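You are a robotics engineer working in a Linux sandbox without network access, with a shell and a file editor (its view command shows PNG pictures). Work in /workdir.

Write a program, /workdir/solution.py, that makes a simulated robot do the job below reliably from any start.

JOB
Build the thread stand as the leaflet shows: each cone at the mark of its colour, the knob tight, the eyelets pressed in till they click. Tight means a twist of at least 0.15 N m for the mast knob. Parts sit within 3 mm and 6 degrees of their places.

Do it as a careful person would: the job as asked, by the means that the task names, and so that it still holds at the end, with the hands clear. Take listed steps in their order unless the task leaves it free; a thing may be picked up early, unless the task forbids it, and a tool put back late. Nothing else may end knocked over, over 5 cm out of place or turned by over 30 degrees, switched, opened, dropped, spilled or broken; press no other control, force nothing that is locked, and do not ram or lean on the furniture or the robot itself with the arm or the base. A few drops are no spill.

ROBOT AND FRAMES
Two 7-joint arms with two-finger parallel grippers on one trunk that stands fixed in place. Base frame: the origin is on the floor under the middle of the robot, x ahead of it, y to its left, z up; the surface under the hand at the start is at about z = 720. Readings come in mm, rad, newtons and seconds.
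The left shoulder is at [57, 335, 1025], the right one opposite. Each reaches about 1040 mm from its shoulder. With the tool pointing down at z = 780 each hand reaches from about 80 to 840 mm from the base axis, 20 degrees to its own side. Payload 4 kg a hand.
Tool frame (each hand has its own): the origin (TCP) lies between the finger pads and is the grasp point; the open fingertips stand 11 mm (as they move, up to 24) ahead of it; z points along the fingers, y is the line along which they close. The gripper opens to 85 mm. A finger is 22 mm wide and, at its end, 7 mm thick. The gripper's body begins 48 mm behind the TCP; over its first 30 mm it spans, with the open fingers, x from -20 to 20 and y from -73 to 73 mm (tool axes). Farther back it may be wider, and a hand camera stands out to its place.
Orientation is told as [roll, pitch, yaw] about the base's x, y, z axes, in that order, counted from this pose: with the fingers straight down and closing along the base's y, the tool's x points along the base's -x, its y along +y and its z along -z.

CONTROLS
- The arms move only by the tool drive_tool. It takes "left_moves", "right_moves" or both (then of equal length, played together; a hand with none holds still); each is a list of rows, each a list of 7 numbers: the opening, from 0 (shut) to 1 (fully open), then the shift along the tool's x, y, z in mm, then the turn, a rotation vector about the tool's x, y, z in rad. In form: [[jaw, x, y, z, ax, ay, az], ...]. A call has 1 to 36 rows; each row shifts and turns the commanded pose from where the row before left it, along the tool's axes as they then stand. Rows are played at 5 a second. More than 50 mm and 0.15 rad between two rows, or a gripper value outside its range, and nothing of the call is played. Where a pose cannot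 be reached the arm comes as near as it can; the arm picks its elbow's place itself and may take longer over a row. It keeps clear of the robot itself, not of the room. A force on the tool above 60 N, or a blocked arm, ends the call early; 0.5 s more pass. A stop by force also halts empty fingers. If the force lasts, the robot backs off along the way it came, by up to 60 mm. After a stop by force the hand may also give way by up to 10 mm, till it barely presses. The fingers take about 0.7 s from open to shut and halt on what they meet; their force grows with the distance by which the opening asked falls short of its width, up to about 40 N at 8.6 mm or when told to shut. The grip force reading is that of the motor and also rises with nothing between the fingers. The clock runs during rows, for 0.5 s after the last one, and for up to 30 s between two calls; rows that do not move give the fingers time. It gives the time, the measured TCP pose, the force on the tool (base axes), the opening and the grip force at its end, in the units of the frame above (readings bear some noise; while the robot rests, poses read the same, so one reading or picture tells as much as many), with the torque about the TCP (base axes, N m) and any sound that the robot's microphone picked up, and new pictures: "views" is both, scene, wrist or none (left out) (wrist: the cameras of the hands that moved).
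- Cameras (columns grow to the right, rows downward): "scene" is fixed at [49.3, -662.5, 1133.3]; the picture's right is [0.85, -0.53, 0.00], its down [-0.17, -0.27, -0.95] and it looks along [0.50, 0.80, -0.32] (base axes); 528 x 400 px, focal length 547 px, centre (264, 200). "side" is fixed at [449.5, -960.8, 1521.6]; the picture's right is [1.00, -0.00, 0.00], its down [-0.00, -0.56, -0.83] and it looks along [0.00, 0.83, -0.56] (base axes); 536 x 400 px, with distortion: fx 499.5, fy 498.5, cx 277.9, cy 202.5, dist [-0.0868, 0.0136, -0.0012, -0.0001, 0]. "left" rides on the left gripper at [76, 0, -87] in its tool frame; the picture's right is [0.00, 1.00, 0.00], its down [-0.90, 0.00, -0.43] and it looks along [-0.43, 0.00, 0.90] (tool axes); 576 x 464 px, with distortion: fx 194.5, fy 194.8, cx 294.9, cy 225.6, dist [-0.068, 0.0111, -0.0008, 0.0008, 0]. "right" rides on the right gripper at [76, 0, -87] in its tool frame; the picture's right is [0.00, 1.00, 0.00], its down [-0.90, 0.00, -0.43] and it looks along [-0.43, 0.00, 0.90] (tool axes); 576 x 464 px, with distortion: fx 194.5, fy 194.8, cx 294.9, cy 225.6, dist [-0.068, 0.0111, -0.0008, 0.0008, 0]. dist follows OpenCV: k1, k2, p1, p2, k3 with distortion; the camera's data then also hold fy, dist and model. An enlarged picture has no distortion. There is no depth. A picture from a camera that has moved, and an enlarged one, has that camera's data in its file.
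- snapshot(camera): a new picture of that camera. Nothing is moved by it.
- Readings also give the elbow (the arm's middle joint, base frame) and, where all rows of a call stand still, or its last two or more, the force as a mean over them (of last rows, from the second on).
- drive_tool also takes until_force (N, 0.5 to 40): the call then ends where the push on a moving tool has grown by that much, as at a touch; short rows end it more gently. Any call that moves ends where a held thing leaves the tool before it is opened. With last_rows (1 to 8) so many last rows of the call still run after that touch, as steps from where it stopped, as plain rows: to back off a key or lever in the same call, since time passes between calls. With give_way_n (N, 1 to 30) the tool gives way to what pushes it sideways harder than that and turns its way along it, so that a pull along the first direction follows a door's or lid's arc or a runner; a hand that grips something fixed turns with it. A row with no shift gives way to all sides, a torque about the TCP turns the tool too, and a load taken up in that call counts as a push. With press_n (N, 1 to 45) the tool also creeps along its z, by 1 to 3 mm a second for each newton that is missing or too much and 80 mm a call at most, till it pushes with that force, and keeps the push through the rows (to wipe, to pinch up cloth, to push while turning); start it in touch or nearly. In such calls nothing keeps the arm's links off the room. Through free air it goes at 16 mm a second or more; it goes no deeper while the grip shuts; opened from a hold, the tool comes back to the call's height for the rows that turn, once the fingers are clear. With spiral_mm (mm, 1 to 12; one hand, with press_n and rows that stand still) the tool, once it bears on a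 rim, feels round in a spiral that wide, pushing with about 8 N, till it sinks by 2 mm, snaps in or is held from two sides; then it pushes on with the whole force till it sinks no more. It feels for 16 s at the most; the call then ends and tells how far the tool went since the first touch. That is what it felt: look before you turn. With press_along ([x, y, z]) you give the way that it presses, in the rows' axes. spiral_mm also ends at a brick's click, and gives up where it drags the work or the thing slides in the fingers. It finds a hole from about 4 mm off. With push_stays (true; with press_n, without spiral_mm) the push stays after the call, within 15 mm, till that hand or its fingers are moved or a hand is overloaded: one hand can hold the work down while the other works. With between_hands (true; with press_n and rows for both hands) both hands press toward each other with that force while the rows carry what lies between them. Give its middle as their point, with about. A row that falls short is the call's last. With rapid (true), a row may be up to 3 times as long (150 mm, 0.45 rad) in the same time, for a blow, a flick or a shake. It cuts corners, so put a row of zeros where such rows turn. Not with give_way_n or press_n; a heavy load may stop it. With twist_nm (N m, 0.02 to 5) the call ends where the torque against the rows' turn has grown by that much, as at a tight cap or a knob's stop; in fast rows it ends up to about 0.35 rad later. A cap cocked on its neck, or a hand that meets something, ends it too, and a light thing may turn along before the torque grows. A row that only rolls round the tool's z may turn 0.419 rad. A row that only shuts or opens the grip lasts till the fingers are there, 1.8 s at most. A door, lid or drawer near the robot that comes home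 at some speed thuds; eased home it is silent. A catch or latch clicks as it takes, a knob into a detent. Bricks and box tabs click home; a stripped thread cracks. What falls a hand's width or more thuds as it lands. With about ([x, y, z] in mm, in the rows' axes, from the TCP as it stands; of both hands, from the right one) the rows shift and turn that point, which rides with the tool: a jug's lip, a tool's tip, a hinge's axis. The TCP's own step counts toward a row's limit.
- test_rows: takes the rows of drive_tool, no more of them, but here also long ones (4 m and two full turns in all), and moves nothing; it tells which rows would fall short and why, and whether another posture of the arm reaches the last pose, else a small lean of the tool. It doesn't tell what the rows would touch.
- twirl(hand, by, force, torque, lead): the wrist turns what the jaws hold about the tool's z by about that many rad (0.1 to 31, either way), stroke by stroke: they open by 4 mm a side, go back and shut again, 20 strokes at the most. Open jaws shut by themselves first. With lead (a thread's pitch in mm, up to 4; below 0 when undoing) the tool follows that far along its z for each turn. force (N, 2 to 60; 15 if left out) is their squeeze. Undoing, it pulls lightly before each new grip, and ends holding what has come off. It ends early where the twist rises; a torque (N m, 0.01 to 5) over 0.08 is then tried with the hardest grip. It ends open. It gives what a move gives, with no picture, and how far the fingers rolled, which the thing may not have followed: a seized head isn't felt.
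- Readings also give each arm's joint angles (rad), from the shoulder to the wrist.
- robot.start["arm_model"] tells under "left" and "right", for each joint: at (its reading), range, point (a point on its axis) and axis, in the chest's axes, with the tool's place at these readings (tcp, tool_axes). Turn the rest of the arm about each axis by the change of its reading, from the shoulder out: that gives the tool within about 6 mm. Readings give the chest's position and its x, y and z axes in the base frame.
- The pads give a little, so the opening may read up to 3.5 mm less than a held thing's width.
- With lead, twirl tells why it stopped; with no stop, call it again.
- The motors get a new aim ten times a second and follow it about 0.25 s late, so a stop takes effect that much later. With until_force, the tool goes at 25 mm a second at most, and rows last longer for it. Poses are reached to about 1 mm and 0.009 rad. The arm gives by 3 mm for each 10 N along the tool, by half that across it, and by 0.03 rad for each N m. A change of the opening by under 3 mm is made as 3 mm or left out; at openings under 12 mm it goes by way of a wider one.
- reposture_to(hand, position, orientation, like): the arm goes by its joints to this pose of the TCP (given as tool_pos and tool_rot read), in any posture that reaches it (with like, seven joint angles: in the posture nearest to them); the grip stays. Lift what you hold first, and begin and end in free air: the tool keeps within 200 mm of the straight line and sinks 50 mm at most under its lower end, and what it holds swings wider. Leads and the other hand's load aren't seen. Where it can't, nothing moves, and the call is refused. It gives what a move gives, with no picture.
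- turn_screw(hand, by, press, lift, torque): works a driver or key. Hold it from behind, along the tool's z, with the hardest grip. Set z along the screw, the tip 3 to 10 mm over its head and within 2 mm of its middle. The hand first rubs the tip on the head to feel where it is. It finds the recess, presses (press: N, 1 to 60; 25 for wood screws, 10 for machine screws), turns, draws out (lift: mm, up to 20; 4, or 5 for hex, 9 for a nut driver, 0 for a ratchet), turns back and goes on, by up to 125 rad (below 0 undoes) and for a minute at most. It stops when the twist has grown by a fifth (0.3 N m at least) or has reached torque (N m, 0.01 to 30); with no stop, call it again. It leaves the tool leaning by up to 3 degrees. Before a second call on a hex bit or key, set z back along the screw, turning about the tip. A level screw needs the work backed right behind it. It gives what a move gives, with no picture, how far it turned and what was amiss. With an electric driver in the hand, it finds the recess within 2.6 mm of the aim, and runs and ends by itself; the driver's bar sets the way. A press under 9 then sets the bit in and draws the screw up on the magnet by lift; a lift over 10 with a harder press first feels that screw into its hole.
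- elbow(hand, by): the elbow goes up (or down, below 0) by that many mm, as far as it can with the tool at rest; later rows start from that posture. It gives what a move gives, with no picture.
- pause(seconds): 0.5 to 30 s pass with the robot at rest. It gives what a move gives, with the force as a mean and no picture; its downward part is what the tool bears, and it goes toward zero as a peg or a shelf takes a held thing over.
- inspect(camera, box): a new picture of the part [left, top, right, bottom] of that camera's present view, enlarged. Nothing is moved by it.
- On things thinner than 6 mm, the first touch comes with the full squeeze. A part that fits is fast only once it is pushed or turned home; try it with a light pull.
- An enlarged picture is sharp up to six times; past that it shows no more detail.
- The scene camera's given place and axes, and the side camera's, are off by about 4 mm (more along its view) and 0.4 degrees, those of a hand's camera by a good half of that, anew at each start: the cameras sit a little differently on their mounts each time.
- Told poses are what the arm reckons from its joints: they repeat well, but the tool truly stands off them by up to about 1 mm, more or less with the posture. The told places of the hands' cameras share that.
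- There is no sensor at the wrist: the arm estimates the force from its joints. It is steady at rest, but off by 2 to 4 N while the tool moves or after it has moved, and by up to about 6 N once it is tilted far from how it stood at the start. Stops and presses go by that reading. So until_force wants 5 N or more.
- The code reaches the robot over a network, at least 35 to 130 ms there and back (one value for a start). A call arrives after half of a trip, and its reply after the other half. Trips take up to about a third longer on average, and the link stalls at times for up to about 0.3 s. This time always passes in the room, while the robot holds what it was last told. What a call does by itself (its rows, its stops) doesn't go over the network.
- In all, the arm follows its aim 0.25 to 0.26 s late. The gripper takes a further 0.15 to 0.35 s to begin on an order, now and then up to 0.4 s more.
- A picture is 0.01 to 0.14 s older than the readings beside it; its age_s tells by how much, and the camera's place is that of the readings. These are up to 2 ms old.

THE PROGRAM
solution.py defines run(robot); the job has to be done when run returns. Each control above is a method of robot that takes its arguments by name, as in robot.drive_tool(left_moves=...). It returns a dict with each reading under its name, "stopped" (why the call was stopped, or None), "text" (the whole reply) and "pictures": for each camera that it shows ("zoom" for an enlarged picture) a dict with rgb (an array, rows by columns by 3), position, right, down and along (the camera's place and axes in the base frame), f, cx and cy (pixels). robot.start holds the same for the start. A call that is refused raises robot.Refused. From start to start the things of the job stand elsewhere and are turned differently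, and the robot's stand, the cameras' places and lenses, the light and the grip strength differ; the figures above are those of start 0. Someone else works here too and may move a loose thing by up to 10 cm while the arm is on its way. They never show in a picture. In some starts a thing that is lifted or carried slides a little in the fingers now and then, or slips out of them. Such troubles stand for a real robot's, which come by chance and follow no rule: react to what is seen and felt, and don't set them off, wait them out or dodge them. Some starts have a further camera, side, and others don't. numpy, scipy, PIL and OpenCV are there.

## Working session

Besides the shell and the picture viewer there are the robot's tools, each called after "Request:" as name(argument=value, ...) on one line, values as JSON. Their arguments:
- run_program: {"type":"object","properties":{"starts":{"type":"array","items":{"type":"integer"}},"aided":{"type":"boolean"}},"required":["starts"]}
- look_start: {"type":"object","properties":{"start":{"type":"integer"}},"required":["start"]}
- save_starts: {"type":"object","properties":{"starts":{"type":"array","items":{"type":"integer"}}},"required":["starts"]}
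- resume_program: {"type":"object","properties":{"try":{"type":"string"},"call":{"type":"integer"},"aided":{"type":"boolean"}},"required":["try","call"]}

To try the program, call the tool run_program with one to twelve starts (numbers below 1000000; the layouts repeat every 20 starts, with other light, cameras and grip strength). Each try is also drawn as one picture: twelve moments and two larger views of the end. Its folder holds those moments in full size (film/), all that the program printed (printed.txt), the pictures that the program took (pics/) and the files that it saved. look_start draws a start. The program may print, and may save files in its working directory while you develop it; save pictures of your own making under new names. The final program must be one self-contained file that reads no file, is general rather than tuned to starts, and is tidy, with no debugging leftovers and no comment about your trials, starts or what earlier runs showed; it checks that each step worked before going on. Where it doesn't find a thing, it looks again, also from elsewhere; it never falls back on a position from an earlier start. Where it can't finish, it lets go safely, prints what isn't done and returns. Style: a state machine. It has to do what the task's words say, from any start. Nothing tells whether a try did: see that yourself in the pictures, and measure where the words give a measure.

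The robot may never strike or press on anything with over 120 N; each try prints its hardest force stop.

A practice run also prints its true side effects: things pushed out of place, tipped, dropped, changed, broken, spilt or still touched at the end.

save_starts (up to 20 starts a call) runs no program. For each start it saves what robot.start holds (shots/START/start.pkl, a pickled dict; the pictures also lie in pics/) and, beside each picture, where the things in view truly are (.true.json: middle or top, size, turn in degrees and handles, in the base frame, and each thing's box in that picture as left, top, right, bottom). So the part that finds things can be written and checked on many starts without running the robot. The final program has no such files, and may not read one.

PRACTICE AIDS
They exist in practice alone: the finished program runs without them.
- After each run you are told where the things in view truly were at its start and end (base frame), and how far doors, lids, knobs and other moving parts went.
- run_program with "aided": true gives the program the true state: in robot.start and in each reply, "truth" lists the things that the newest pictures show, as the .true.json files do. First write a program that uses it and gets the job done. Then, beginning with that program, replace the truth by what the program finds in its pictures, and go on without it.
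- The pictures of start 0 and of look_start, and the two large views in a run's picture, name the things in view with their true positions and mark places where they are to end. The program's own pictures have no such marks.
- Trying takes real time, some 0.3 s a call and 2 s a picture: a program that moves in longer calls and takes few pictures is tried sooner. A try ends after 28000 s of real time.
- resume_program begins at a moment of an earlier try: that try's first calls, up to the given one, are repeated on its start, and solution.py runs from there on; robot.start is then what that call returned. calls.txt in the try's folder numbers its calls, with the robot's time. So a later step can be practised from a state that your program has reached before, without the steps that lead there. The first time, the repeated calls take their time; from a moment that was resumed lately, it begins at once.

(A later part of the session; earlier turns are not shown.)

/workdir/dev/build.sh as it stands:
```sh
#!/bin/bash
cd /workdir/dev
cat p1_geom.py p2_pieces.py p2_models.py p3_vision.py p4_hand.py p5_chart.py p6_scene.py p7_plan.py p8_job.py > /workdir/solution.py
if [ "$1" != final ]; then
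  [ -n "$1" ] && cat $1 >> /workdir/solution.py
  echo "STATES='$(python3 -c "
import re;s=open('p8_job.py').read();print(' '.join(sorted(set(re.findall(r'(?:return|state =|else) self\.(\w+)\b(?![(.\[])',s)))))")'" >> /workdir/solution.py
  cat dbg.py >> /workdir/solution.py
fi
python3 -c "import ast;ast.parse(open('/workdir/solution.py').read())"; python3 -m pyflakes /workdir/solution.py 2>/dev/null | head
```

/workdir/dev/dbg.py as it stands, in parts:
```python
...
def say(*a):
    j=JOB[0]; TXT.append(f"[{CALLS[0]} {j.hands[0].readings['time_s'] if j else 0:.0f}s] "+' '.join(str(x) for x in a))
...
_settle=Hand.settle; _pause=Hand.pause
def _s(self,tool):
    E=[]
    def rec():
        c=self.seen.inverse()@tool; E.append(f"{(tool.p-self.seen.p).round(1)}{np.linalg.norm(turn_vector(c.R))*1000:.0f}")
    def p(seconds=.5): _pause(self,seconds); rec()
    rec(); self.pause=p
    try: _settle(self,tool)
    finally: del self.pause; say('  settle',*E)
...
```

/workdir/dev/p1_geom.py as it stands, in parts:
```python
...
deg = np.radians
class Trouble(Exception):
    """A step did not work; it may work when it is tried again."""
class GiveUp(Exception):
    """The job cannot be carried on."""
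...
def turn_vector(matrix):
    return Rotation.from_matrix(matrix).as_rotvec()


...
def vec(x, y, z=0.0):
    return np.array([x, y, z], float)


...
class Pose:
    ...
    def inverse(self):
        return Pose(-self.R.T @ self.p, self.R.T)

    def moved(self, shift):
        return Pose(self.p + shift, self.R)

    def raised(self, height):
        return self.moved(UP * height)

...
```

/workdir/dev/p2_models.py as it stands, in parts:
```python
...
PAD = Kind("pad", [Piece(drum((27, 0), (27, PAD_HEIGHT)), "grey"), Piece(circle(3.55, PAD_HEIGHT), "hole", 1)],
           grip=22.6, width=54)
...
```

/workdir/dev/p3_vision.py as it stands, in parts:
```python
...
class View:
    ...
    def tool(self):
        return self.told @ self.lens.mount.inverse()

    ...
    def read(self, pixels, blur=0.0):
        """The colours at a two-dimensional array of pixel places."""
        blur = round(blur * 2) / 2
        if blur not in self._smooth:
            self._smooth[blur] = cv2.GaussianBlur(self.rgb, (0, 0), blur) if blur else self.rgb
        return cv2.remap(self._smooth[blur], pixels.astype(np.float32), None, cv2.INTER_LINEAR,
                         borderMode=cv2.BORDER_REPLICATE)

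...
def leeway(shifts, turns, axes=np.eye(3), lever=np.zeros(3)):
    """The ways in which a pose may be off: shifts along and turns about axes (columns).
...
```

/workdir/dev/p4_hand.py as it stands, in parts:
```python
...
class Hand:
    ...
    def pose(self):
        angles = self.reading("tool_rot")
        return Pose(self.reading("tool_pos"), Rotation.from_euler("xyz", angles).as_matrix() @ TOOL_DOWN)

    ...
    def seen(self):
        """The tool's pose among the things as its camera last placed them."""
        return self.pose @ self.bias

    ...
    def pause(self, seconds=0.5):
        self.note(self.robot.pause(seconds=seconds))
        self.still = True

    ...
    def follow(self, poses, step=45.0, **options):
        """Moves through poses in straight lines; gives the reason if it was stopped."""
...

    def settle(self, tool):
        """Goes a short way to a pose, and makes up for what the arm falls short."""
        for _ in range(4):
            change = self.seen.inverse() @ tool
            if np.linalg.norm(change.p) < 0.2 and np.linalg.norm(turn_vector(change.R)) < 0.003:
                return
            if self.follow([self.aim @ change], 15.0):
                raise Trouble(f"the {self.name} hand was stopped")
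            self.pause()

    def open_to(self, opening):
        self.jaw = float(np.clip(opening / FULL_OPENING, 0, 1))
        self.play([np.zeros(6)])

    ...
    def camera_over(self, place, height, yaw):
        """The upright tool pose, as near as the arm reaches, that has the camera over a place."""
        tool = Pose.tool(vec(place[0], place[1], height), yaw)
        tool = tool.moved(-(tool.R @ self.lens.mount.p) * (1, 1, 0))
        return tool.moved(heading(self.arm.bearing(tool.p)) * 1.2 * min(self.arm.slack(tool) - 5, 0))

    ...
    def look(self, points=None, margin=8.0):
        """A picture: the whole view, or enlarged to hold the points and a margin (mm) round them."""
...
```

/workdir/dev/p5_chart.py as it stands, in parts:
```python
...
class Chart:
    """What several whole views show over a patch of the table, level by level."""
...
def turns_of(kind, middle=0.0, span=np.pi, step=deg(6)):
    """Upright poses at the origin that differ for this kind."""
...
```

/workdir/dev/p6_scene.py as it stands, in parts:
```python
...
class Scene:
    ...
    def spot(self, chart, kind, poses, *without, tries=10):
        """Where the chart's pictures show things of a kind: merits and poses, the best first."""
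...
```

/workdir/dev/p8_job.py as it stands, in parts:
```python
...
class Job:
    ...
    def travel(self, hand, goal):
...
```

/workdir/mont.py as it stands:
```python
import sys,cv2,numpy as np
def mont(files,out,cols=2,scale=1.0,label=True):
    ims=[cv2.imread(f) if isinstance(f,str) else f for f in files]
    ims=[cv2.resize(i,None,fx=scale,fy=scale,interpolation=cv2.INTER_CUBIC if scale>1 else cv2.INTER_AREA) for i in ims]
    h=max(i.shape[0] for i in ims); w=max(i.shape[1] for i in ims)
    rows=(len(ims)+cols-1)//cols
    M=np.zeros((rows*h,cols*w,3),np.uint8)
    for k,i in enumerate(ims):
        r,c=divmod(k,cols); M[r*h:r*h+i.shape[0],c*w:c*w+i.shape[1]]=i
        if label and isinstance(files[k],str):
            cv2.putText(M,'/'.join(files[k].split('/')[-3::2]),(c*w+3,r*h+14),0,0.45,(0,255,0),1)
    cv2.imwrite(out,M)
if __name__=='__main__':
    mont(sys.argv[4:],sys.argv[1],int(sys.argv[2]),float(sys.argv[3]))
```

```bash
cd /workdir/dev; cat p8_job.py dbg.py; cat sv.py tools.py
```

```text
# ---------------------------------------------------------------- the job

FOUND = 0.55


class Step:
    """One part of the leaflet: its kind, what it goes on, and where its foot ends in that thing's axes.

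    entry is the height over the seat at which it first meets its host, and gap how much
    higher it is held to be lined up.
    """

    def __init__(self, kind, host, seat, entry, gap=15.0):
        self.kind, self.host, self.seat, self.entry, self.gap = kind, host, Pose(seat), entry, gap
        self.thing = None
        self.troubles = 0


def leaflet_steps(base, colours, guide_arm):
    footing = Step(base.kind, None, (0, 0, 0), 0)
    footing.thing = base
    on_pad = PLATE + PAD_HEIGHT
    steps = [Step(PAD, footing, (0, y, PLATE), SPINDLE_TOP - PLATE) for y in ROWS]
    steps += [Step(HOLDER, footing, (0, y, on_pad), SPINDLE_TOP - on_pad) for y in ROWS]
    steps += [Step(CONES[colour], footing, (0, y, on_pad), SPINDLE_TOP - on_pad) for colour, y in zip(colours, ROWS)]
    lower = Step(LOWER_MAST, footing, (SOCKET_X, 0, 14), SOCKET_TOP - 14, 25)
    coupler = Step(COUPLER, lower, (0, 0, 90), 30, 35)
    upper = Step(UPPER_MAST, coupler, (0, 0, 34), 30)
    arm = Step(guide_arm, upper, (0, 0, 110), 31.5, 8)
    steps += [lower, coupler, upper, arm, Step(KNOB, arm, (0, 0, 20), 11.5, 8)]
    return steps + [Step(EYELET, arm, (-SOCKET_X, y, 1), 9) for y in ROWS]


class Job:
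    """The state machine. Each state is a method that does its piece of work and gives the next state."""

    def __init__(self, robot):
        readings = dict(robot.start)
        self.robot = robot
        self.hands = [Hand(robot, name, readings) for name in SIDE]
        self.scene = Scene()
        self.colours, self.steps, self.step = THREADS, [], None
        self.hand = self.thing = self.hold = self.grasp = None

    def run(self):
        state = self.wake
        while state:
            state = state()

    # -- getting to know the table

    def wake(self):
        for hand in self.hands:
            here = hand.pose.p
            hand.follow([Pose.tool((*here[:2], max(here[2], 1040)), 0), Pose.tool(hand.rest.p, 0)])
            hand.unwind(hand.rest)
        return self.find_base

    def find_base(self):
        views = []
        for hand, place in [(h, vec(x, h.side * y)) for x, y in ((450, 60), (560, 120), (380, -60)) for h in self.hands]:
            self.travel(hand, hand.camera_over(place, 1030, hand.side * deg(80)))
            views.append(hand.look())
            chart = Chart(views, (250, -350), (850, 350))
            for colours in itertools.permutations(THREADS):
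                kind = base_kind(colours)
                for merit, pose in self.scene.spot(chart, kind, turns_of(kind, 0, deg(36)), tries=1):
                    if merit > FOUND:
                        self.colours, self.scene.base = colours, self.scene.add(kind, pose)
                        return self.survey
        raise GiveUp("the base was not found")

    def survey(self):
        scene, views = self.scene, []
        middle = scene.base.pose.p
        for hand in self.hands:
            for x, y in ((-170, 260), (60, 260), (-170, 40)):
                self.travel(hand, hand.camera_over(middle + vec(x, hand.side * y), 960, hand.side * deg(90)))
                views.append(hand.look())
            self.calibrate(hand)
        chart = Chart(views, middle - (380, 480, 0), middle + (380, 480, 0))
        scene.room = Thing(ROOM, chart.guesses(ROOM, turns_of(ROOM, 0, deg(6), deg(1)), 1)[0][1])
        scene.add(LEAFLET, chart.guesses(LEAFLET, turns_of(LEAFLET, 0, deg(9), deg(1.5)), 1)[0][1])
        scene.rack = scene.add(RACK, scene.spot(chart, FULL_RACK, turns_of(RACK), tries=4)[0][1])
        for kind, place in RACK_PLACES:
            scene.add(kind, scene.rack.pose @ Pose(place), scene.rack)
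        guide_arm = guide_arm_kind(self.colours)
        for kind, count in [(guide_arm, 1), *((cone, 1) for cone in CONES.values()), (PAD, 3), (HOLDER, 3), (KNOB, 1), (COUPLER, 1)]:
            for merit, pose in scene.spot(chart, kind, turns_of(kind), tries=count + 3)[:count]:
                if merit > FOUND:
                    scene.add(kind, pose)
        self.steps = leaflet_steps(scene.base, self.colours, guide_arm)
        return self.choose

    def calibrate(self, hand):
        base, views, mounts = self.scene.base, [], []
        for yaw, height in ((110, 980), (200, 880), (110, 850), (20, 880)):
            place = base.pose((-35, 0, height - TABLE))
            self.travel(hand, Pose.tool(place, hand.side * deg(yaw)))
            views.append(hand.look(base.pose(block(118, 200, PLATE, SPINDLE_TOP, 10))))
            mounts.append((hand.pose.inverse() @ views[-1].told).p)
        hand.lens.mount.p = (mounts[1] + mounts[3]) / 2
        base.pose, support = fit(views, base.kind.model, base.pose, on_table(base.kind), 8.0, lens=hand.lens)

    # -- one part

    def choose(self):
        self.step = next((step for step in self.steps if step.thing is None), None)
        if self.step is None:
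            return self.finish
        step = self.step
        used = [s.thing for s in self.steps]
        loose = [t for t in self.scene.things if t.kind is step.kind and t not in used]
        plans = [(*self.plan(thing), thing) for thing in loose]
        cost, self.hand, self.grasp, self.seat_yaw, self.thing = min(plans, key=lambda plan: plan[0])
        if cost == np.inf:
            raise GiveUp("out of reach")
        return self.approach

    def seat(self):
        return self.step.host.thing.pose @ self.step.seat

    def plan(self, thing):
        kind, step = thing.kind, self.step
        solids, opening = self.scene.obstacles(thing), kind.width + FINGER_ROOM
        rise = self.look_rise(kind)
        best = (np.inf, None, None, None)
        for lean in deg([0, -8, 8, -16, 16]):
            for hand in self.hands:
                toll = np.degrees(abs(lean)) * 4
                if toll > best[0] or (lean and kind is KNOB):
                    continue
                yaws = grasp_yaws(kind)
                picks = np.array([strain(hand, thing.pose @ grasp(kind, yaw, lean), rise, opening, solids) for yaw in yaws])
                if picks.min() == np.inf:
                    continue
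                puts = np.array([strain(hand, self.seat() @ grasp(kind, yaw, lean), step.entry + step.gap, opening, solids)
                                 + 8 * (1 - np.cos(yaw)) for yaw in yaws])
                turning = np.abs(np.subtract.outer([hand.arm.winding(thing.pose @ grasp(kind, y, 0)) for y in yaws],
                                                   [hand.arm.winding(self.seat() @ grasp(kind, y, 0)) for y in yaws]))
                costs = toll + picks[:, None] + puts + turning
                if kind.period > np.pi:
                    costs[~np.eye(len(yaws), dtype=bool)] = np.inf
                i, j = np.unravel_index(costs.argmin(), costs.shape)
                if costs[i, j] < best[0]:
                    best = (costs[i, j], hand, grasp(kind, yaws[i], lean), yaws[j] - yaws[i])
        return best

    @staticmethod
    def look_rise(kind):
        """How far over its grip the open hand stands to have its fingers clear of a part."""
        return kind.height - kind.grip + finger_length(kind.width) + 22

    def approach(self):
        hand, thing, kind = self.hand, self.thing, self.thing.kind
        rise = self.look_rise(kind)
        hand.open_to(kind.width + FINGER_ROOM)
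        self.travel(hand, (thing.pose @ self.grasp).raised(rise))
        view = hand.look(thing.pose(kind.corners), 10)
        pose, support = fit([view], kind.model, thing.pose, on_table(kind), 5.0, self.scene.solids(thing))
        if support < 0.3:
            raise GiveUp("not there")
        thing.pose = pose
        hand.settle((pose @ self.grasp).raised(rise))
        return self.grip

    def grip(self):
        hand, thing, kind = self.hand, self.thing, self.thing.kind
        rise = self.look_rise(kind)
        if hand.shift(-UP * (rise - 3), 5.0, until_force=7):
            raise GiveUp("touched")
        hand.pause()
        hand.settle(thing.pose @ self.grasp)
        hand.open_to(kind.width - 12)
        hand.pause()
        self.held_width = hand.opening
        self.hold = hand.seen.inverse() @ thing.pose
        thing.put(thing.pose)
        lift = 40.0
        hand.shift(UP * min(lift, hand.arm.headroom(hand.aim)), 8.0)
        return self.carry

    def hover(self, yaw_like):
        """The pose of the held part over its seat, turned as little as may be from a given one."""
        seat, period = self.seat(), self.step.kind.period
        yaw = (seat.inverse() @ yaw_like).yaw
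        if period:
            yaw = period * round(yaw / period)
        return seat @ Pose.upright((0, 0, self.step.entry + self.step.gap), yaw)

    def carry(self):
        part = self.hover(self.seat() @ Pose.upright((0, 0, 0), self.seat_yaw))
        self.travel(self.hand, part @ self.hold.inverse())
        return self.line_up

    def line_up(self):
        hand, thing, kind, step = self.hand, self.thing, self.thing.kind, self.step
        host = step.host.thing
        for _ in range(3):
            part = hand.seen @ self.hold
            view = hand.look(part(kind.corners), 6)
            tool = view.tool
            part = tool @ self.hold
            ways = leeway((1.5, 0.4, 2.0), (0.01, 0.04, 0.01), tool.R, part.p - tool((0, 0, 15)))
            part, support = fit([view], kind.held_model(self.hold.R[1] * (1, 1, 0), hand.opening), part, ways, 4.0)
            self.hold = tool.inverse() @ part
            thing.pose = part
            self.sight(host)
            goal = self.hover(part)
            off = np.linalg.norm(goal.p - part.p) + 100 * np.linalg.norm(turn_vector(goal.R @ part.R.T))
            hand.settle(goal @ self.hold.inverse())
            if off < 4:
                break
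        return self.insert

    def sight(self, host):
        hand = self.hand
        if host is self.scene.base:
            points, ways = block(118, 200, PLATE, SPINDLE_TOP, 10), on_table(host.kind, 2.0)
        else:
            top = host.kind.height
            points = host.kind.corners * (1, 1, 0) + UP * np.clip(host.kind.corners[:, 2:], top - 60, top)
            ways = leeway((1, 1, 0.4), (0.015, 0.015, 0.03), lever=host.pose.p - self.scene.base.pose((SOCKET_X, 0, 60)))
            ways = np.vstack([ways, leeway((0, 0, 0), (0.01, 0.01, 0))])
        view = hand.look(host.pose(points), 8)
        host.pose, support = fit([view], host.kind.model, host.pose, ways, 4.0, self.scene.solids(host))
        return support

    def insert(self):
        hand, step = self.hand, self.step
        axis = self.seat().R[:, 2]
        above = self.hover(hand.seen @ self.hold).moved(-axis * (step.gap - 3))
        hand.shift(-axis * (step.gap - 3), 5.0, until_force=7)
        hand.pause()
        hand.settle(above @ self.hold.inverse())
        extra = 0 if step.kind is PAD else 25 if step.kind.period else 3
        if step.kind is KNOB:
            return self.screw
        stopped = hand.shift(-axis * (step.entry + 3 + extra - (1.5 if step.kind is PAD else 0)), 2.5, until_force=8)
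        hand.pause()
        if step.kind is EYELET:
            return self.press
        return self.let_go

    def let_go(self):
        hand, thing, step = self.hand, self.thing, self.step
        thing.put(hand.seen @ self.hold, step.host.thing)
        hand.open_to(self.held_width + FINGER_ROOM)
        hand.shift(UP * min(self.look_rise(thing.kind), hand.arm.headroom(hand.aim)), 10.0)
        step.thing = thing
        view = hand.look(thing.pose(thing.kind.corners), 8)
        thing.pose, support = fit([view], thing.kind.model, thing.pose, leeway((1, 1, 2), (0.01, 0.01, 0.02)), 4.0,
                                  self.scene.solids(thing))
        return self.choose

    def screw(self):
        return None

    def press(self):
        return None

    def finish(self):
        for hand in self.hands:
            self.travel(hand, hand.rest)

    # -- moving

    def travel(self, hand, goal):
        for other in self.hands:
            if other is not hand and np.linalg.norm(other.aim.p - other.rest.p) > 10:
                other.follow(route(other, other.rest, self.scene.obstacles()))
        carrying = hand is self.hand and self.thing is not None and hand.jaw * FULL_OPENING < self.thing.kind.width
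        load = self.hold(self.thing.kind.skin) if carrying else None
        stopped = hand.follow(route(hand, goal, self.scene.obstacles(self.thing if carrying else None), load))
        if stopped:
            raise GiveUp(stopped)


def run(robot):
    Job(robot).run()


import pickle,traceback,time,re
np.set_printoptions(suppress=True,linewidth=200,precision=2)
LOG=[]; TAG=['']; TXT=[]; JOB=[None]; CALLS=[0]
def say(*a):
    j=JOB[0]; TXT.append(f"[{CALLS[0]} {j.hands[0].readings['time_s'] if j else 0:.0f}s] "+' '.join(str(x) for x in a))
def ps(p): return f"{p.p} yaw {np.degrees(p.yaw):.1f} tilt {np.degrees(p.tilt):.1f}"
_view=Hand.view
def _v(self,picture):
    p=dict(picture); p['rgb']=cv2.imencode('.jpg',p['rgb'],[cv2.IMWRITE_JPEG_QUALITY,97,cv2.IMWRITE_JPEG_SAMPLING_FACTOR,cv2.IMWRITE_JPEG_SAMPLING_FACTOR_444])[1].tobytes()
    LOG.append(dict(tag=TAG[0],hand=self.name,pic=p,mount=(self.lens.mount.p,self.lens.mount.R),err=(self.lens.error.p,self.lens.error.R),width=self.opening,tool=(self.pose.p,self.pose.R),t=self.readings.get('time_s'),fits=[]))
    v=_view(self,picture); v.index=len(LOG)-1; return v
Hand.view=_v
_fit=fit
def fit(views,model,pose,ways,reach=3.0,solids=(),lens=None):
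    p,s=_fit(views,model,pose,ways,reach,solids,lens)
    if len(views)<3 or lens:
        n=0
        for v in views:
            e=Edges(v,model,p,solids); n+=len(e.points)
            LOG[v.index]['fits'].append(dict(px=v.project(p(e.points)),start=(pose.p,pose.R),pose=(p.p,p.R),support=s,ways=ways,reach=reach))
        say(f"  fit v{[v.index for v in views]} sup {s:.2f} n {n} moved {p.p-pose.p} {np.degrees(turn_vector(p.R@pose.R.T)).round(1)}")
    return p,s
_note=Hand.note
def _n(self,reply):
    if reply['stopped']: say('  STOP',reply['stopped'][:90],'F',reply[self.name+'_force'],'at',reply[self.name+'_tool_pos'])
    for m in re.findall(r'(?im)^.*(?:sound|click|thud|crack|fell short|falls short).*$',reply['text']): say('  HEARD',m[:200])
    return _note(self,reply)
Hand.note=_n
_settle=Hand.settle; _pause=Hand.pause
def _s(self,tool):
    E=[]
    def rec():
        c=self.seen.inverse()@tool; E.append(f"{(tool.p-self.seen.p).round(1)}{np.linalg.norm(turn_vector(c.R))*1000:.0f}")
    def p(seconds=.5): _pause(self,seconds); rec()
    rec(); self.pause=p
    try: _settle(self,tool)
    finally: del self.pause; say('  settle',*E)
Hand.settle=_s
class Counted:
    def __init__(s,r): s.r=r; s.start=r.start; s.Refused=r.Refused
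    def __getattr__(s,n):
        f=getattr(s.r,n)
        def g(**k): CALLS[0]+=1; return f(**k)
        return g
def _wrap(name):
    f=getattr(Job,name)
    def g(self,*a,**k):
        JOB[0]=self; TAG[0]=name+(':'+self.step.kind.name if self.step else '')
        extra=''
        if name in('carry','insert','let_go','screw','press') and self.hold is not None:
            h=self.hand; extra=f"w {h.opening:.1f} F {h.force} hold {self.hold.p}"
            if name in('let_go','screw','press'): extra+=' inseat '+ps(self.seat().inverse()@h.seen@self.hold)
        if name=='approach': extra=f"{self.hand.name} {ps(self.thing.pose@self.grasp)} seat_yaw {np.degrees(self.seat_yaw):.0f}"
        if name=='choose' and self.thing is not None: extra='local '+ps(self.thing.seat)
        say(TAG[0],extra)
        return f(self,*a,**k)
    g.__name__=name; setattr(Job,name,g)
for _k in STATES.split():
    if hasattr(Job,_k): _wrap(_k)
_run=run
def run(robot):
    try: _run(Counted(robot))
    except BaseException as e:
        say(traceback.format_exc()); print('EXC',repr(e)[:200],TAG[0])
    finally:
        pickle.dump(LOG,open('log.pkl','wb')); open('log.txt','w').write('\n'.join(TXT)+'\n')
# usage: sv.py run cols scale idx...
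import sys,pickle,glob,cv2,numpy as np
sys.path.insert(0,'/workdir'); from mont import mont
L=pickle.load(open(glob.glob(f'/workdir/runs/{sys.argv[1]}')[0]+'/log.pkl','rb')); out=[]
for a in sys.argv[4:]:
    e=L[int(a.rstrip('r'))]; im=np.ascontiguousarray(cv2.imdecode(np.frombuffer(e['pic']['rgb'],np.uint8),1)[:,:,::-1])
    if not a.endswith('r'):
      for f,c in zip(e['fits'][::-1],[(255,0,255),(0,255,0),(255,255,0)]):
        for u in f['px']: cv2.circle(im,tuple(np.round(u*16).astype(int)),12,c,-1,cv2.LINE_AA,4)
    cv2.putText(im,f"{a} {e['tag']} "+' '.join(f"{f['support']:.2f}" for f in e['fits'][-3:]),(3,16),0,.55,(0,255,0),1); out.append(im)
mont(out,'/tmp/m.png',int(sys.argv[2]),float(sys.argv[3]))
import sys,pickle,glob,json
sys.path.insert(0,'/workdir')
from mont import mont
for _f in ['p1_geom','p2_pieces','p2_models','p3_vision']:
    try: exec(open(f'/workdir/dev/{_f}.py').read())
    except FileNotFoundError: pass
np.set_printoptions(suppress=True,linewidth=200,precision=3)
def load(run): return pickle.load(open(glob.glob(f'/workdir/runs/{run}*')[0]+'/log.pkl','rb'))
MOUNT=Pose([75.6,0,-86.4],np.array([[0,1,0],[-.9028,0,-.43],[-.43,0,.9028]]).T)
def draw(view,items,solids=(),zoom=1):
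    im=np.ascontiguousarray(view.rgb[:,:,::-1]).astype(np.uint8)
    if zoom!=1: im=cv2.resize(im,None,fx=zoom,fy=zoom,interpolation=cv2.INTER_CUBIC)
    for model,pose in items:
        e=Edges(view,model,pose,solids)
        for u in (view.project(pose(e.points))+.5)*zoom-.5:
            cv2.circle(im,tuple(np.round(u*16).astype(int)),9,(255,0,255),-1,cv2.LINE_AA,4)
    return im
def bundle(views,build,dims,free,pose,lenses,spans=(3,2,1.2,.8,.8),pose_ways=(0,1,2,5),per_view=0.,verbose=True):
    """joint fit of pose, lens errors, dims (offline)"""
    from scipy.optimize import least_squares
    dims=dict(dims); told0=[v.told for v in views]; off=np.zeros((len(views),6))
    for span in spans:
        model=build(dims); sets=[]
        for v in views:
            e=Edges(v,model,pose); 
            if len(e.points)<8: e.points=e.points[:0]; e.normals=e.normals[:0]; e.weights=e.weights[:0]; e.dP=np.zeros((0,3,len(free))); e.found=np.zeros((0,2)); e.trust=np.zeros(0); e.lim=1; sets.append(e); continue
            e.lim=max(span*v.scale(pose(e.points.mean(0))),2.5); e.seek(pose,e.lim)
            allc=np.vstack([p.corners for p in model]); e.dP=np.zeros((len(e.points),3,len(free)))
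            # derivative of sample points wrt dims: by the two nearest-collinear corners
            idx=[]
            for P in e.points:
                best=None; o=0
                for pc in model:
                    C=pc.corners; n=len(C)
                    if pc.weight and np.all(P>=C.min(0)-1e-6) and np.all(P<=C.max(0)+1e-6):
                        d=np.linalg.norm(C-P,axis=1); U=(C-P)/(d[:,None]+1e-12); G=U@U.T+1e-9*(d[:,None]+d[None]); i,j=np.unravel_index(G.argmin(),G.shape)
                        if best is None or G[i,j]<best[0]: best=(G[i,j],o+i,o+j,d[i]/(d[i]+d[j]))
                    o+=n
                idx.append(best[1:])
            idx=np.array(idx); I,J,S=idx[:,0].astype(int),idx[:,1].astype(int),idx[:,2:]
            for k,name in enumerate(free):
                d2=dict(dims); d2[name]+=.01; D=(np.vstack([p.corners for p in build(d2)])-allc)/.01
                e.dP[:,:,k]=D[I]*(1-S)+D[J]*S
            sets.append(e)
        npw=len(pose_ways); err0=[l.error for l in lenses]; sc=np.array([1,1,1,.002,.002,.002])
        def unpack(x):
            ch=np.zeros(6); ch[list(pose_ways)]=x[:npw]*sc[list(pose_ways)]; k=npw
            errs=[e0.nudged(x[k+6*i:k+6*i+6]*sc) for i,e0 in enumerate(err0)]; k+=6*len(lenses)
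            dd=x[k:k+len(free)]; k+=len(free)
            o=off+(x[k:].reshape(-1,6)*sc if per_view else 0)
            return pose.nudged(ch),errs,dd,o
        def f(x,raw=False):
            P,errs,dd,o=unpack(x); out=[]
            for e,t0,oo in zip(sets,told0,o):
                er=errs[lenses.index(e.view.lens)] if e.view.lens in lenses else e.view.lens.error
                m=((e.view.project(P(e.points+e.dP@dd),t0.nudged(oo)@er)-e.found)*e.normals).sum(1)
                out.append(m[e.trust>.5] if raw else m*np.sqrt(e.trust*e.weights)/(e.lim*.25))
            if raw: return out
            if per_view: out.append((o/sc/[per_view,per_view,per_view,.15,.15,.15]).ravel()*1.)
            for er in errs: out.append(np.r_[er.p/2,turn_vector(er.R)/.004]*.5)
            out.append(dd*.05)
            return np.concatenate(out)
        n=npw+6*len(lenses)+len(free)+(6*len(views) if per_view else 0)
        r=least_squares(f,np.zeros(n),loss='cauchy',max_nfev=8)
        raw=f(r.x,True)
        pose,errs,dd,off=unpack(r.x)
        for l,e in zip(lenses,errs): l.error=e
        for k,name in enumerate(free): dims[name]+=dd[k]
        for v,t0,oo in zip(views,told0,off): v.told=t0.nudged(oo)
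    if verbose:
        print('pose',pose.p,np.degrees(pose.yaw),'med px',np.array([np.median(np.abs(m)) if len(m) else 0 for m in raw]).round(2))
        for l in lenses: print(' lens',l.error.p,np.degrees(turn_vector(l.error.R)))
        print({k:round(float(dims[k]),2) for k in free})
        if per_view: print(off[:,:3].round(2).T)
    return pose,dims
exec(open('/workdir/dev/p4_hand.py').read())
def views(run,lens=None):
    """views of a logged run, e.g. '007_start2'"""
    L=pickle.load(open(glob.glob(f'/workdir/runs/{run}')[0]+'/log.pkl','rb')); out=[]
    for e in L:
        p=dict(e['pic']); p['rgb']=cv2.imdecode(np.frombuffer(p['rgb'],np.uint8),1)
        if lens is None: l=Lens(Pose(*e['mount'])); l.error=Pose(*e['err'])
        else:
            l=lens.setdefault(e['hand'],Lens(Pose(*e['mount'])))
        v=View(p,l); v.tag=e['tag']; v.hand=e['hand']; v.width=e['width']; v.t=e.get('t'); v.fits=e.get('fits',[]); v.hand_solids=solids_of(hand_shape(round(e['width']))[0],v.tool); out.append(v)
    return out
def truths(s):
    T={}
    for f in glob.glob(f'/workdir/shots/{s%20}/pics/*.true.json'):
        for t in json.load(open(f))['things']: T[(t['name'],tuple(t['centre']))]=t
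    return list(T.values())
def bgr(v): return np.ascontiguousarray(v.rgb[:,:,::-1]).astype(np.uint8)
def basepose(s):
    b=[t for t in truths(s) if 'base' in t['name']][0]; y=deg(b['yaw']+90)
    return Pose.upright(vec(*b['centre'][:2],720)-10.5*heading(y),y)
def ortho(vs,pose,z=0,ext=(-350,400,-550,550),step=1.5):
    X,Y=np.meshgrid(np.arange(ext[1],ext[0],-step),np.arange(ext[3],ext[2],-step),indexing='ij')
    P=pose(np.stack([X,Y,np.full_like(X,z)],-1)); best=np.full(X.shape,1e9); im=np.zeros(X.shape+(3,),np.uint8)
    for v in vs:
        u=v.project(P); c=np.clip(u,0,v.size-1).astype(int); ok=v.shows(P.reshape(-1,3)).reshape(X.shape)
        d=np.where(ok,np.linalg.norm((P-v.camera.p)[...,:2],axis=-1),1e9); m=d<best; best[m]=d[m]; im[m]=v.read(u)[m][:,::-1]
    return im

GUIDE_ARM=guide_arm_kind(THREADS)
KINDS={'rubber pad':PAD,'cone holder':HOLDER,'blue thread cone':CONES['blue'],'red thread cone':CONES['red'],'yellow thread cone':CONES['yellow'],'lower mast':LOWER_MAST,'mast coupler':COUPLER,'threaded mast':UPPER_MAST,'guide arm':GUIDE_ARM,'mast knob':KNOB,'thread eyelet':EYELET}
def truepose(t):
    y=deg(t['yaw']+90); p=vec(*t['centre'][:2],t['foot_top_z'][0])
    if t['name']=='guide arm': p=p+27*heading(y)
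    return Pose.upright(p,y)
```

```bash
cd /workdir; ls; ls runs; ls runs/010_start0; cat runs/010_start0/log.txt | cut -c1-220; ls /tmp/*.png | head -30
```

```text
dev
mont.py
pics
runs
shots
solution.py
start0
002_start0
003_start2
004_start2
005_start2
006_start0
006_start1
006_start3
006_start4
007_start10
007_start11
007_start12
007_start13
007_start15
007_start16
007_start2
007_start5
007_start6
007_start7
007_start8
007_start9
008_start14
008_start17
008_start18
008_start19
009_start0
010_start0
calls.txt
film
film.png
log.pkl
log.txt
pics
printed.txt
solution.py
[2 0s] wake 
[6 15s] find_base 
[9 18s]   fit v[0] sup 0.91 n 112 moved [-0.26  0.52  0.  ] [0. 0. 1.]
[9 18s] survey 
[30 47s]   fit v[4, 5, 6, 7] sup 0.82 n 893 moved [-0.29  2.9   0.  ] [0.  0.  0.1]
[52 79s]   fit v[11, 12, 13, 14] sup 0.88 n 959 moved [-0.12 -0.47  0.  ] [ 0.   0.  -0.2]
[52 79s] choose 
[52 79s] approach:pad left [363.33 289.33 742.6 ] yaw 60.0 tilt 0.0 seat_yaw -30
[57 98s]   fit v[15] sup 1.00 n 176 moved [-0.16 -0.48  0.  ] [0. 0. 0.]
[65 106s]   settle [ 0.5 -1.1 -0.3]5 [-0.3 -0.5 -0.2]4 [-0.   0.4 -0.3]4 [0.2 0.3 0.9]5 [-0.  -0.3 -0.3]9
[65 106s] grip:pad 
[75 116s]   settle [-0.4 -0.4 -3.7]9 [ 0.3  0.1 -0.2]5 [ 0.3  0.2 -0.2]4 [-0.3 -0.6  1. ]5 [0.1 0.2 0.2]4
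[78 120s] carry:pad w 51.5 F [ 0.1 -0.8 -0.2] hold [-0.22 -0.04 22.69]
[79 123s] line_up:pad 
[81 124s]   fit v[16] sup 0.84 n 161 moved [ 1.4   0.37 -1.59] [-0.5  1.1  0.1]
[82 124s]   fit v[17] sup 0.84 n 193 moved [0.27 0.37 0.  ] [0.  0.  0.2]
[90 131s]   settle [-1.8 -0.5  0.9]20 [-0.2  0.2 -0.4]10 [ 0.  -0.4  0. ]3 [ 0.  -0.1  0.3]8 [ 0.  -0.1  0.4]4
[90 131s] insert:pad w 51.5 F [0.3 0.4 0.8] hold [-1.65 -0.3  24.28]
[100 140s]   settle [-0.1  0.2 -0.2]3 [-0.1  0.2 -0.2]3 [-0.2  0.3 -0.2]6 [ 1.  -0.3  1. ]8 [-0.4  0.1 -0.4]3
[102 148s] let_go:pad w 51.5 F [ 0.  -0.8  2. ] hold [-1.65 -0.3  24.28] inseat [1.49 0.36 1.48] yaw -30.0 tilt 0.2
[106 151s]   fit v[18] sup 0.89 n 149 moved [-1.74 -0.32 -0.92] [ 0.3 -0.5  0.1]
[106 151s] choose:pad local [ -0.21 -78.1   14.56] yaw -29.9 tilt 0.6
[106 151s] approach:pad left [341.45 390.07 742.6 ] yaw 60.0 tilt 0.0 seat_yaw -30
[110 158s]   fit v[19] sup 1.00 n 176 moved [ 0.09 -0.44  0.  ] [0. 0. 0.]
[118 165s]   settle [-0.9 -1.7  0.2]3 [0.3 0.3 0.5]5 [0.2 0.7 0.4]10 [-0.5 -0.4 -0.6]6 [ 0.4 -0.3  0.5]5
[118 165s] grip:pad 
[128 175s]   settle [-0.1 -0.2 -3.1]4 [-0.3 -0.2  0.5]3 [ 0.3  0.3 -0.4]6 [-0.   0.4  0.5]11 [ 0.4 -0.  -0.4]5
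[131 179s] carry:pad w 51.5 F [ 1.3 -0.9  1.2] hold [-0.15 -0.36 23.17]
[132 182s] line_up:pad 
[134 183s]   fit v[20] sup 0.85 n 160 moved [ 1.    0.55 -1.57] [-0.3  0.9  0. ]
[135 183s]   fit v[21] sup 0.83 n 187 moved [-0.3  -0.14  0.  ] [0. 0. 0.]
[143 190s]   settle [-2.3 -1.6  2.3]20 [-0.3 -0.5  0.5]5 [ 0.3  0.5 -0.7]4 [-0.2 -0.2  0.6]4 [ 0.2  0.3 -0.3]5
[144 190s]   fit v[22] sup 0.85 n 161 moved [-0.    0.01  0.01] [-0.   0.1  0. ]
[145 190s]   fit v[23] sup 0.84 n 192 moved [-0.33 -0.17  0.  ] [ 0.  0. -0.]
[153 198s]   settle [ 0.1  0.4 -0.1]4 [-0.3 -0.2 -0.1]4 [-0.1  0.2 -0.1]9 [-0.2  0.   0.3]5 [-0.1  0.   0.4]4
[153 198s] insert:pad w 51.5 F [0.3 0.1 1.1] hold [-1.29 -0.27 24.73]
[163 208s]   settle [ 0.5 -0.7 -0. ]6 [-0.1  0.8 -0. ]4 [-0.6 -0.2  0.1]5 [ 0.2 -0.2 -0.5]4 [ 0.  -0.2  0.6]5
[165 216s] let_go:pad w 51.5 F [-0.6 -0.7  1.6] hold [-1.29 -0.27 24.73] inseat [ 0.88  0.85 -0.1 ] yaw -29.8 tilt 0.3
[169 219s]   fit v[24] sup 0.94 n 148 moved [-0.78 -0.14  0.83] [-0.  -0.5 -0. ]
[169 219s] choose:pad local [ 0.12  0.64 14.73] yaw -29.8 tilt 0.3
[169 219s] approach:pad left [259.59 330.36 745.08] yaw 165.0 tilt 16.0 seat_yaw -90
[173 228s]   fit v[25] sup 0.00 n 175 moved [-0.09 -0.02  0.  ] [0. 0. 0.]
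[173 228s] Traceback (most recent call last):
  File "solution.py", line 1291, in run
    try: _run(Counted(robot))
         ~~~~^^^^^^^^^^^^^^^^
  File "solution.py", line 1226, in run
    Job(robot).run()
    ~~~~~~~~~~~~~~^^
  File "solution.py", line 994, in run
    state = state()
  File "solution.py", line 1285, in g
    return f(self,*a,**k)
  File "solution.py", line 1108, in approach
    raise GiveUp("not there")
<run_path>.GiveUp: not there

/tmp/l0.png
/tmp/l1.png
/tmp/l10.png
/tmp/l11.png
/tmp/l12.png
/tmp/l13.png
/tmp/l14.png
/tmp/l15.png
/tmp/l16.png
/tmp/l17.png
/tmp/l18.png
/tmp/l19.png
/tmp/l2.png
/tmp/l3.png
/tmp/l4.png
/tmp/l5.png
/tmp/l6.png
/tmp/l7.png
/tmp/l8.png
/tmp/l9.png
/tmp/left0.png
/tmp/left1.png
/tmp/m.png
/tmp/right0.png
/tmp/right1.png
/tmp/scene0.png
/tmp/scene1.png
```

View /workdir/start0/pics/000_scene.png

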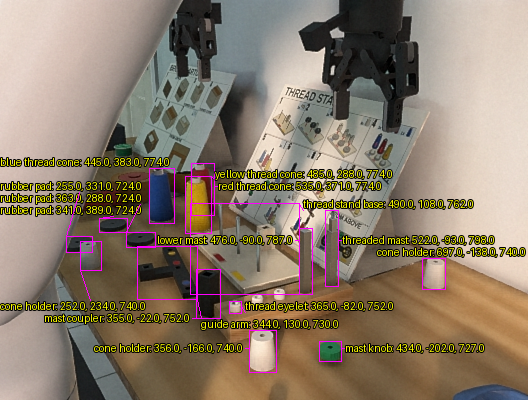

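```bash
cd /workdir/dev; python3 - <<'E'
import re
s=open('p4_hand.py').read()
a=s.index('    def settle(self, tool):'); b=s.index('    def open_to(')
s=s[:a]+'''    def settle(self, tool, point=(0, 0, 0), within=0.5):
        """Goes a short way to a pose and makes up for what a point of the tool then falls short."""
        for attempt in range(6):
            if not self.still:
                self.pause()
            here = self.seen
            miss, swing = tool(point) - here(point), np.linalg.norm(turn_vector(here.R.T @ tool.R))
            if np.linalg.norm(miss * (1, 1, 0.5)) < within + 0.06 * attempt and swing < 0.012:
                return
            if self.follow([tool @ self.bias.inverse() if attempt == 0 or swing >= 0.012 else self.aim.moved(0.7 * miss)], 15.0):
                raise Trouble(f"the {self.name} hand was stopped")
        self.pause()

'''+s[b:]
open('p4_hand.py','w').write(s)
s=open('p8_job.py').read()
s=s.replace('''        if support < 0.3:
            raise GiveUp("not there")
        thing.pose = pose
        hand.settle((pose @ self.grasp).raised(rise))
        return self.grip
''','''        if support < 0.45:
            return self.search
        thing.pose = pose
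        hand.settle((pose @ self.grasp).raised(rise), within=1.0)
        return self.grip

    def search(self):
        hand, thing, kind, views = self.hand, self.thing, self.thing.kind, []
        place = thing.pose.p
        for x, y in ((-70, 60), (-70, -60), (40, 0)):
            self.travel(hand, hand.camera_over(place + vec(x, y), 960, hand.side * deg(90)))
            views.append(hand.look())
        chart = Chart(views, place - 170, place + 170)
        merit, thing.pose = self.scene.spot(chart, kind, turns_of(kind), thing, tries=3)[0]
        return self.choose
''')
s=s.replace("hand.settle(goal @ self.hold.inverse())","hand.settle(goal @ self.hold.inverse(), self.hold.p, 1.0)")
s=s.replace("hand.settle(above @ self.hold.inverse())","hand.settle(above @ self.hold.inverse(), self.hold.p, 0.4)")
s=s.replace("ways = leeway((1.5, 0.4, 2.0), (0.01, 0.04, 0.01)","ways = leeway((1.5, 0.4, 0.1 if kind is PAD else 2.0), (0.01, 0.04, 0.01)")
open('p8_job.py','w').write(s)
s=open('dbg.py').read()
s=s.replace('''def _s(self,tool):
    E=[]
    def rec():
        c=self.seen.inverse()@tool; E.append(f"{(tool.p-self.seen.p).round(1)}{np.linalg.norm(turn_vector(c.R))*1000:.0f}")''','''def _s(self,tool,point=(0,0,0),within=.5):
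    E=[]
    def rec():
        c=self.seen.inverse()@tool; E.append(f"{(tool(point)-self.seen(point)).round(1)}{np.linalg.norm(turn_vector(c.R))*1000:.0f}")''').replace("try: _settle(self,tool)","try: _settle(self,tool,point,within)").replace("rec(); self.pause=p","self.pause=p").replace("say('  settle',*E)","E and say('  settle',len(E),E[-1])")
open('dbg.py','w').write(s)
E
cat > x1.py <<'E'

_ls=leaflet_steps
def leaflet_steps(*a):
    s=_ls(*a); return [s[1],s[4],s[7]]+s[9:]
E
./build.sh x1.py
```

```text
(no output)
```

Request:
run_program(starts=[2,0])

```text
start 2: the program ran to its end; ended at 514 s after 363 calls; force stops 0; side effects: ts knob is still touched; picture: runs/011_start2/film.png
truly, at the start (base frame, mm): thread stand base middle [495.0, -74.0, 762.0], turned -88.0 degrees; rubber pad middle [336.0, 178.0, 724.0], turned 177.0 degrees; cone holder middle [299.0, -353.0, 740.0], turned -132.0 degrees; blue thread cone middle [438.0, 163.0, 774.0], turned -110.0 degrees; rubber pad middle [332.0, 72.0, 724.0], turned 126.0 degrees; cone holder middle [274.0, -156.0, 740.0], turned -126.0 degrees; red thread cone middle [531.0, 177.0, 774.0], turned -93.0 degrees; rubber pad middle [253.0, 167.0, 724.0], turned 23.0 degrees; cone holder middle [303.0, -275.0, 740.0], turned -94.0 degrees; yellow thread cone middle [549.0, 99.0, 774.0], turned -89.0 degrees; lower mast middle [502.0, -300.0, 787.0], turned -104.0 degrees; mast coupler middle [371.0, -213.0, 752.0], turned -115.0 degrees; threaded mast middle [547.0, -311.0, 798.0], turned -104.0 degrees; guide arm middle [362.0, -82.0, 730.0], turned -91.0 degrees; mast knob middle [580.0, -400.0, 727.0], turned 26.0 degrees; thread eyelet middle [393.0, -274.0, 752.0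], turned -104.0 degrees
truly, at the end (base frame, mm): thread stand base middle [495.0, -74.0, 762.0], turned -88.0 degrees; rubber pad middle [484.0, -75.0, 738.0], turned 165.0 degrees; cone holder middle [299.0, -353.0, 740.0], turned -132.0 degrees; blue thread cone middle [438.0, 163.0, 774.0], turned -110.0 degrees; rubber pad middle [332.0, 72.0, 724.0], turned 126.0 degrees; cone holder middle [484.0, -75.0, 763.0], turned -124.0 degrees; red thread cone middle [483.0, -74.0, 797.0], turned -152.0 degrees; rubber pad middle [253.0, 167.0, 724.0], turned 23.0 degrees; cone holder middle [303.0, -275.0, 740.0], turned -94.0 degrees; yellow thread cone middle [549.0, 99.0, 774.0], turned -89.0 degrees; lower mast middle [538.0, -73.0, 794.0], turned 92.0 degrees; mast coupler middle [537.0, -73.0, 856.0], turned -178.0 degrees; threaded mast middle [534.0, -73.0, 929.0], turned -88.0 degrees; guide arm middle [505.0, -74.0, 976.0], turned -88.0 degrees; mast knob middle [538.0, -77.0, 1014.0], turned 57.0 degrees; thread eyelet middle [393.0, -274.0, 752.0], turned -104.0 degrees

start 0: the program ran to its end; ended at 290 s after 202 calls; force stops 0; side effects: none; picture: runs/011_start0/film.png
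truly, at the start (base frame, mm): thread stand base middle [490.0, 108.0, 762.0], turned -95.0 degrees; rubber pad middle [341.0, 389.0, 724.0], turned 94.0 degrees; cone holder middle [356.0, -166.0, 740.0], turned -139.0 degrees; blue thread cone middle [445.0, 383.0, 774.0], turned -111.0 degrees; rubber pad middle [363.0, 288.0, 724.0], turned -96.0 degrees; cone holder middle [252.0, 234.0, 740.0], turned 179.0 degrees; red thread cone middle [535.0, 371.0, 774.0], turned -94.0 degrees; rubber pad middle [255.0, 331.0, 724.0], turned 74.0 degrees; cone holder middle [697.0, -138.0, 740.0], turned -81.0 degrees; yellow thread cone middle [485.0, 288.0, 774.0], turned -107.0 degrees; lower mast middle [476.0, -90.0, 787.0], turned -94.0 degrees; mast coupler middle [355.0, -22.0, 752.0], turned 27.0 degrees; threaded mast middle [522.0, -93.0, 798.0], turned -94.0 degrees; guide arm middle [344.0, 130.0, 730.0], turned 78.0 degrees; mast knob middle [434.0, -202.0, 727.0], turned 111.0 degrees; thread eyelet middle [365.0, -82.0, 752.0], turned -94.0 degrees
truly, at the end (base frame, mm): thread stand base middle [490.0, 108.0, 762.0], turned -95.0 degrees; rubber pad middle [341.0, 389.0, 724.0], turned 94.0 degrees; cone holder middle [478.0, 109.0, 763.0], turned -128.0 degrees; blue thread cone middle [445.0, 383.0, 774.0], turned -111.0 degrees; rubber pad middle [478.0, 109.0, 738.0], turned -104.0 degrees; cone holder middle [252.0, 234.0, 740.0], turned 179.0 degrees; red thread cone middle [478.0, 108.0, 797.0], turned -128.0 degrees; rubber pad middle [255.0, 331.0, 724.0], turned 74.0 degrees; cone holder middle [697.0, -138.0, 740.0], turned -81.0 degrees; yellow thread cone middle [485.0, 288.0, 774.0], turned -107.0 degrees; lower mast middle [503.0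, 6.0, 794.0], turned -93.0 degrees; mast coupler middle [355.0, -22.0, 752.0], turned 27.0 degrees; threaded mast middle [522.0, -93.0, 798.0], turned -94.0 degrees; guide arm middle [344.0, 130.0, 730.0], turned 78.0 degrees; mast knob middle [434.0, -202.0, 727.0], turned 111.0 degrees; thread eyelet middle [365.0, -82.0, 752.0], turned -94.0 degrees
EXC GiveUp('stopped in row 8 (right hand): the held thing left the tool; the commanded pose is now the measured one') carry:lower mast
```

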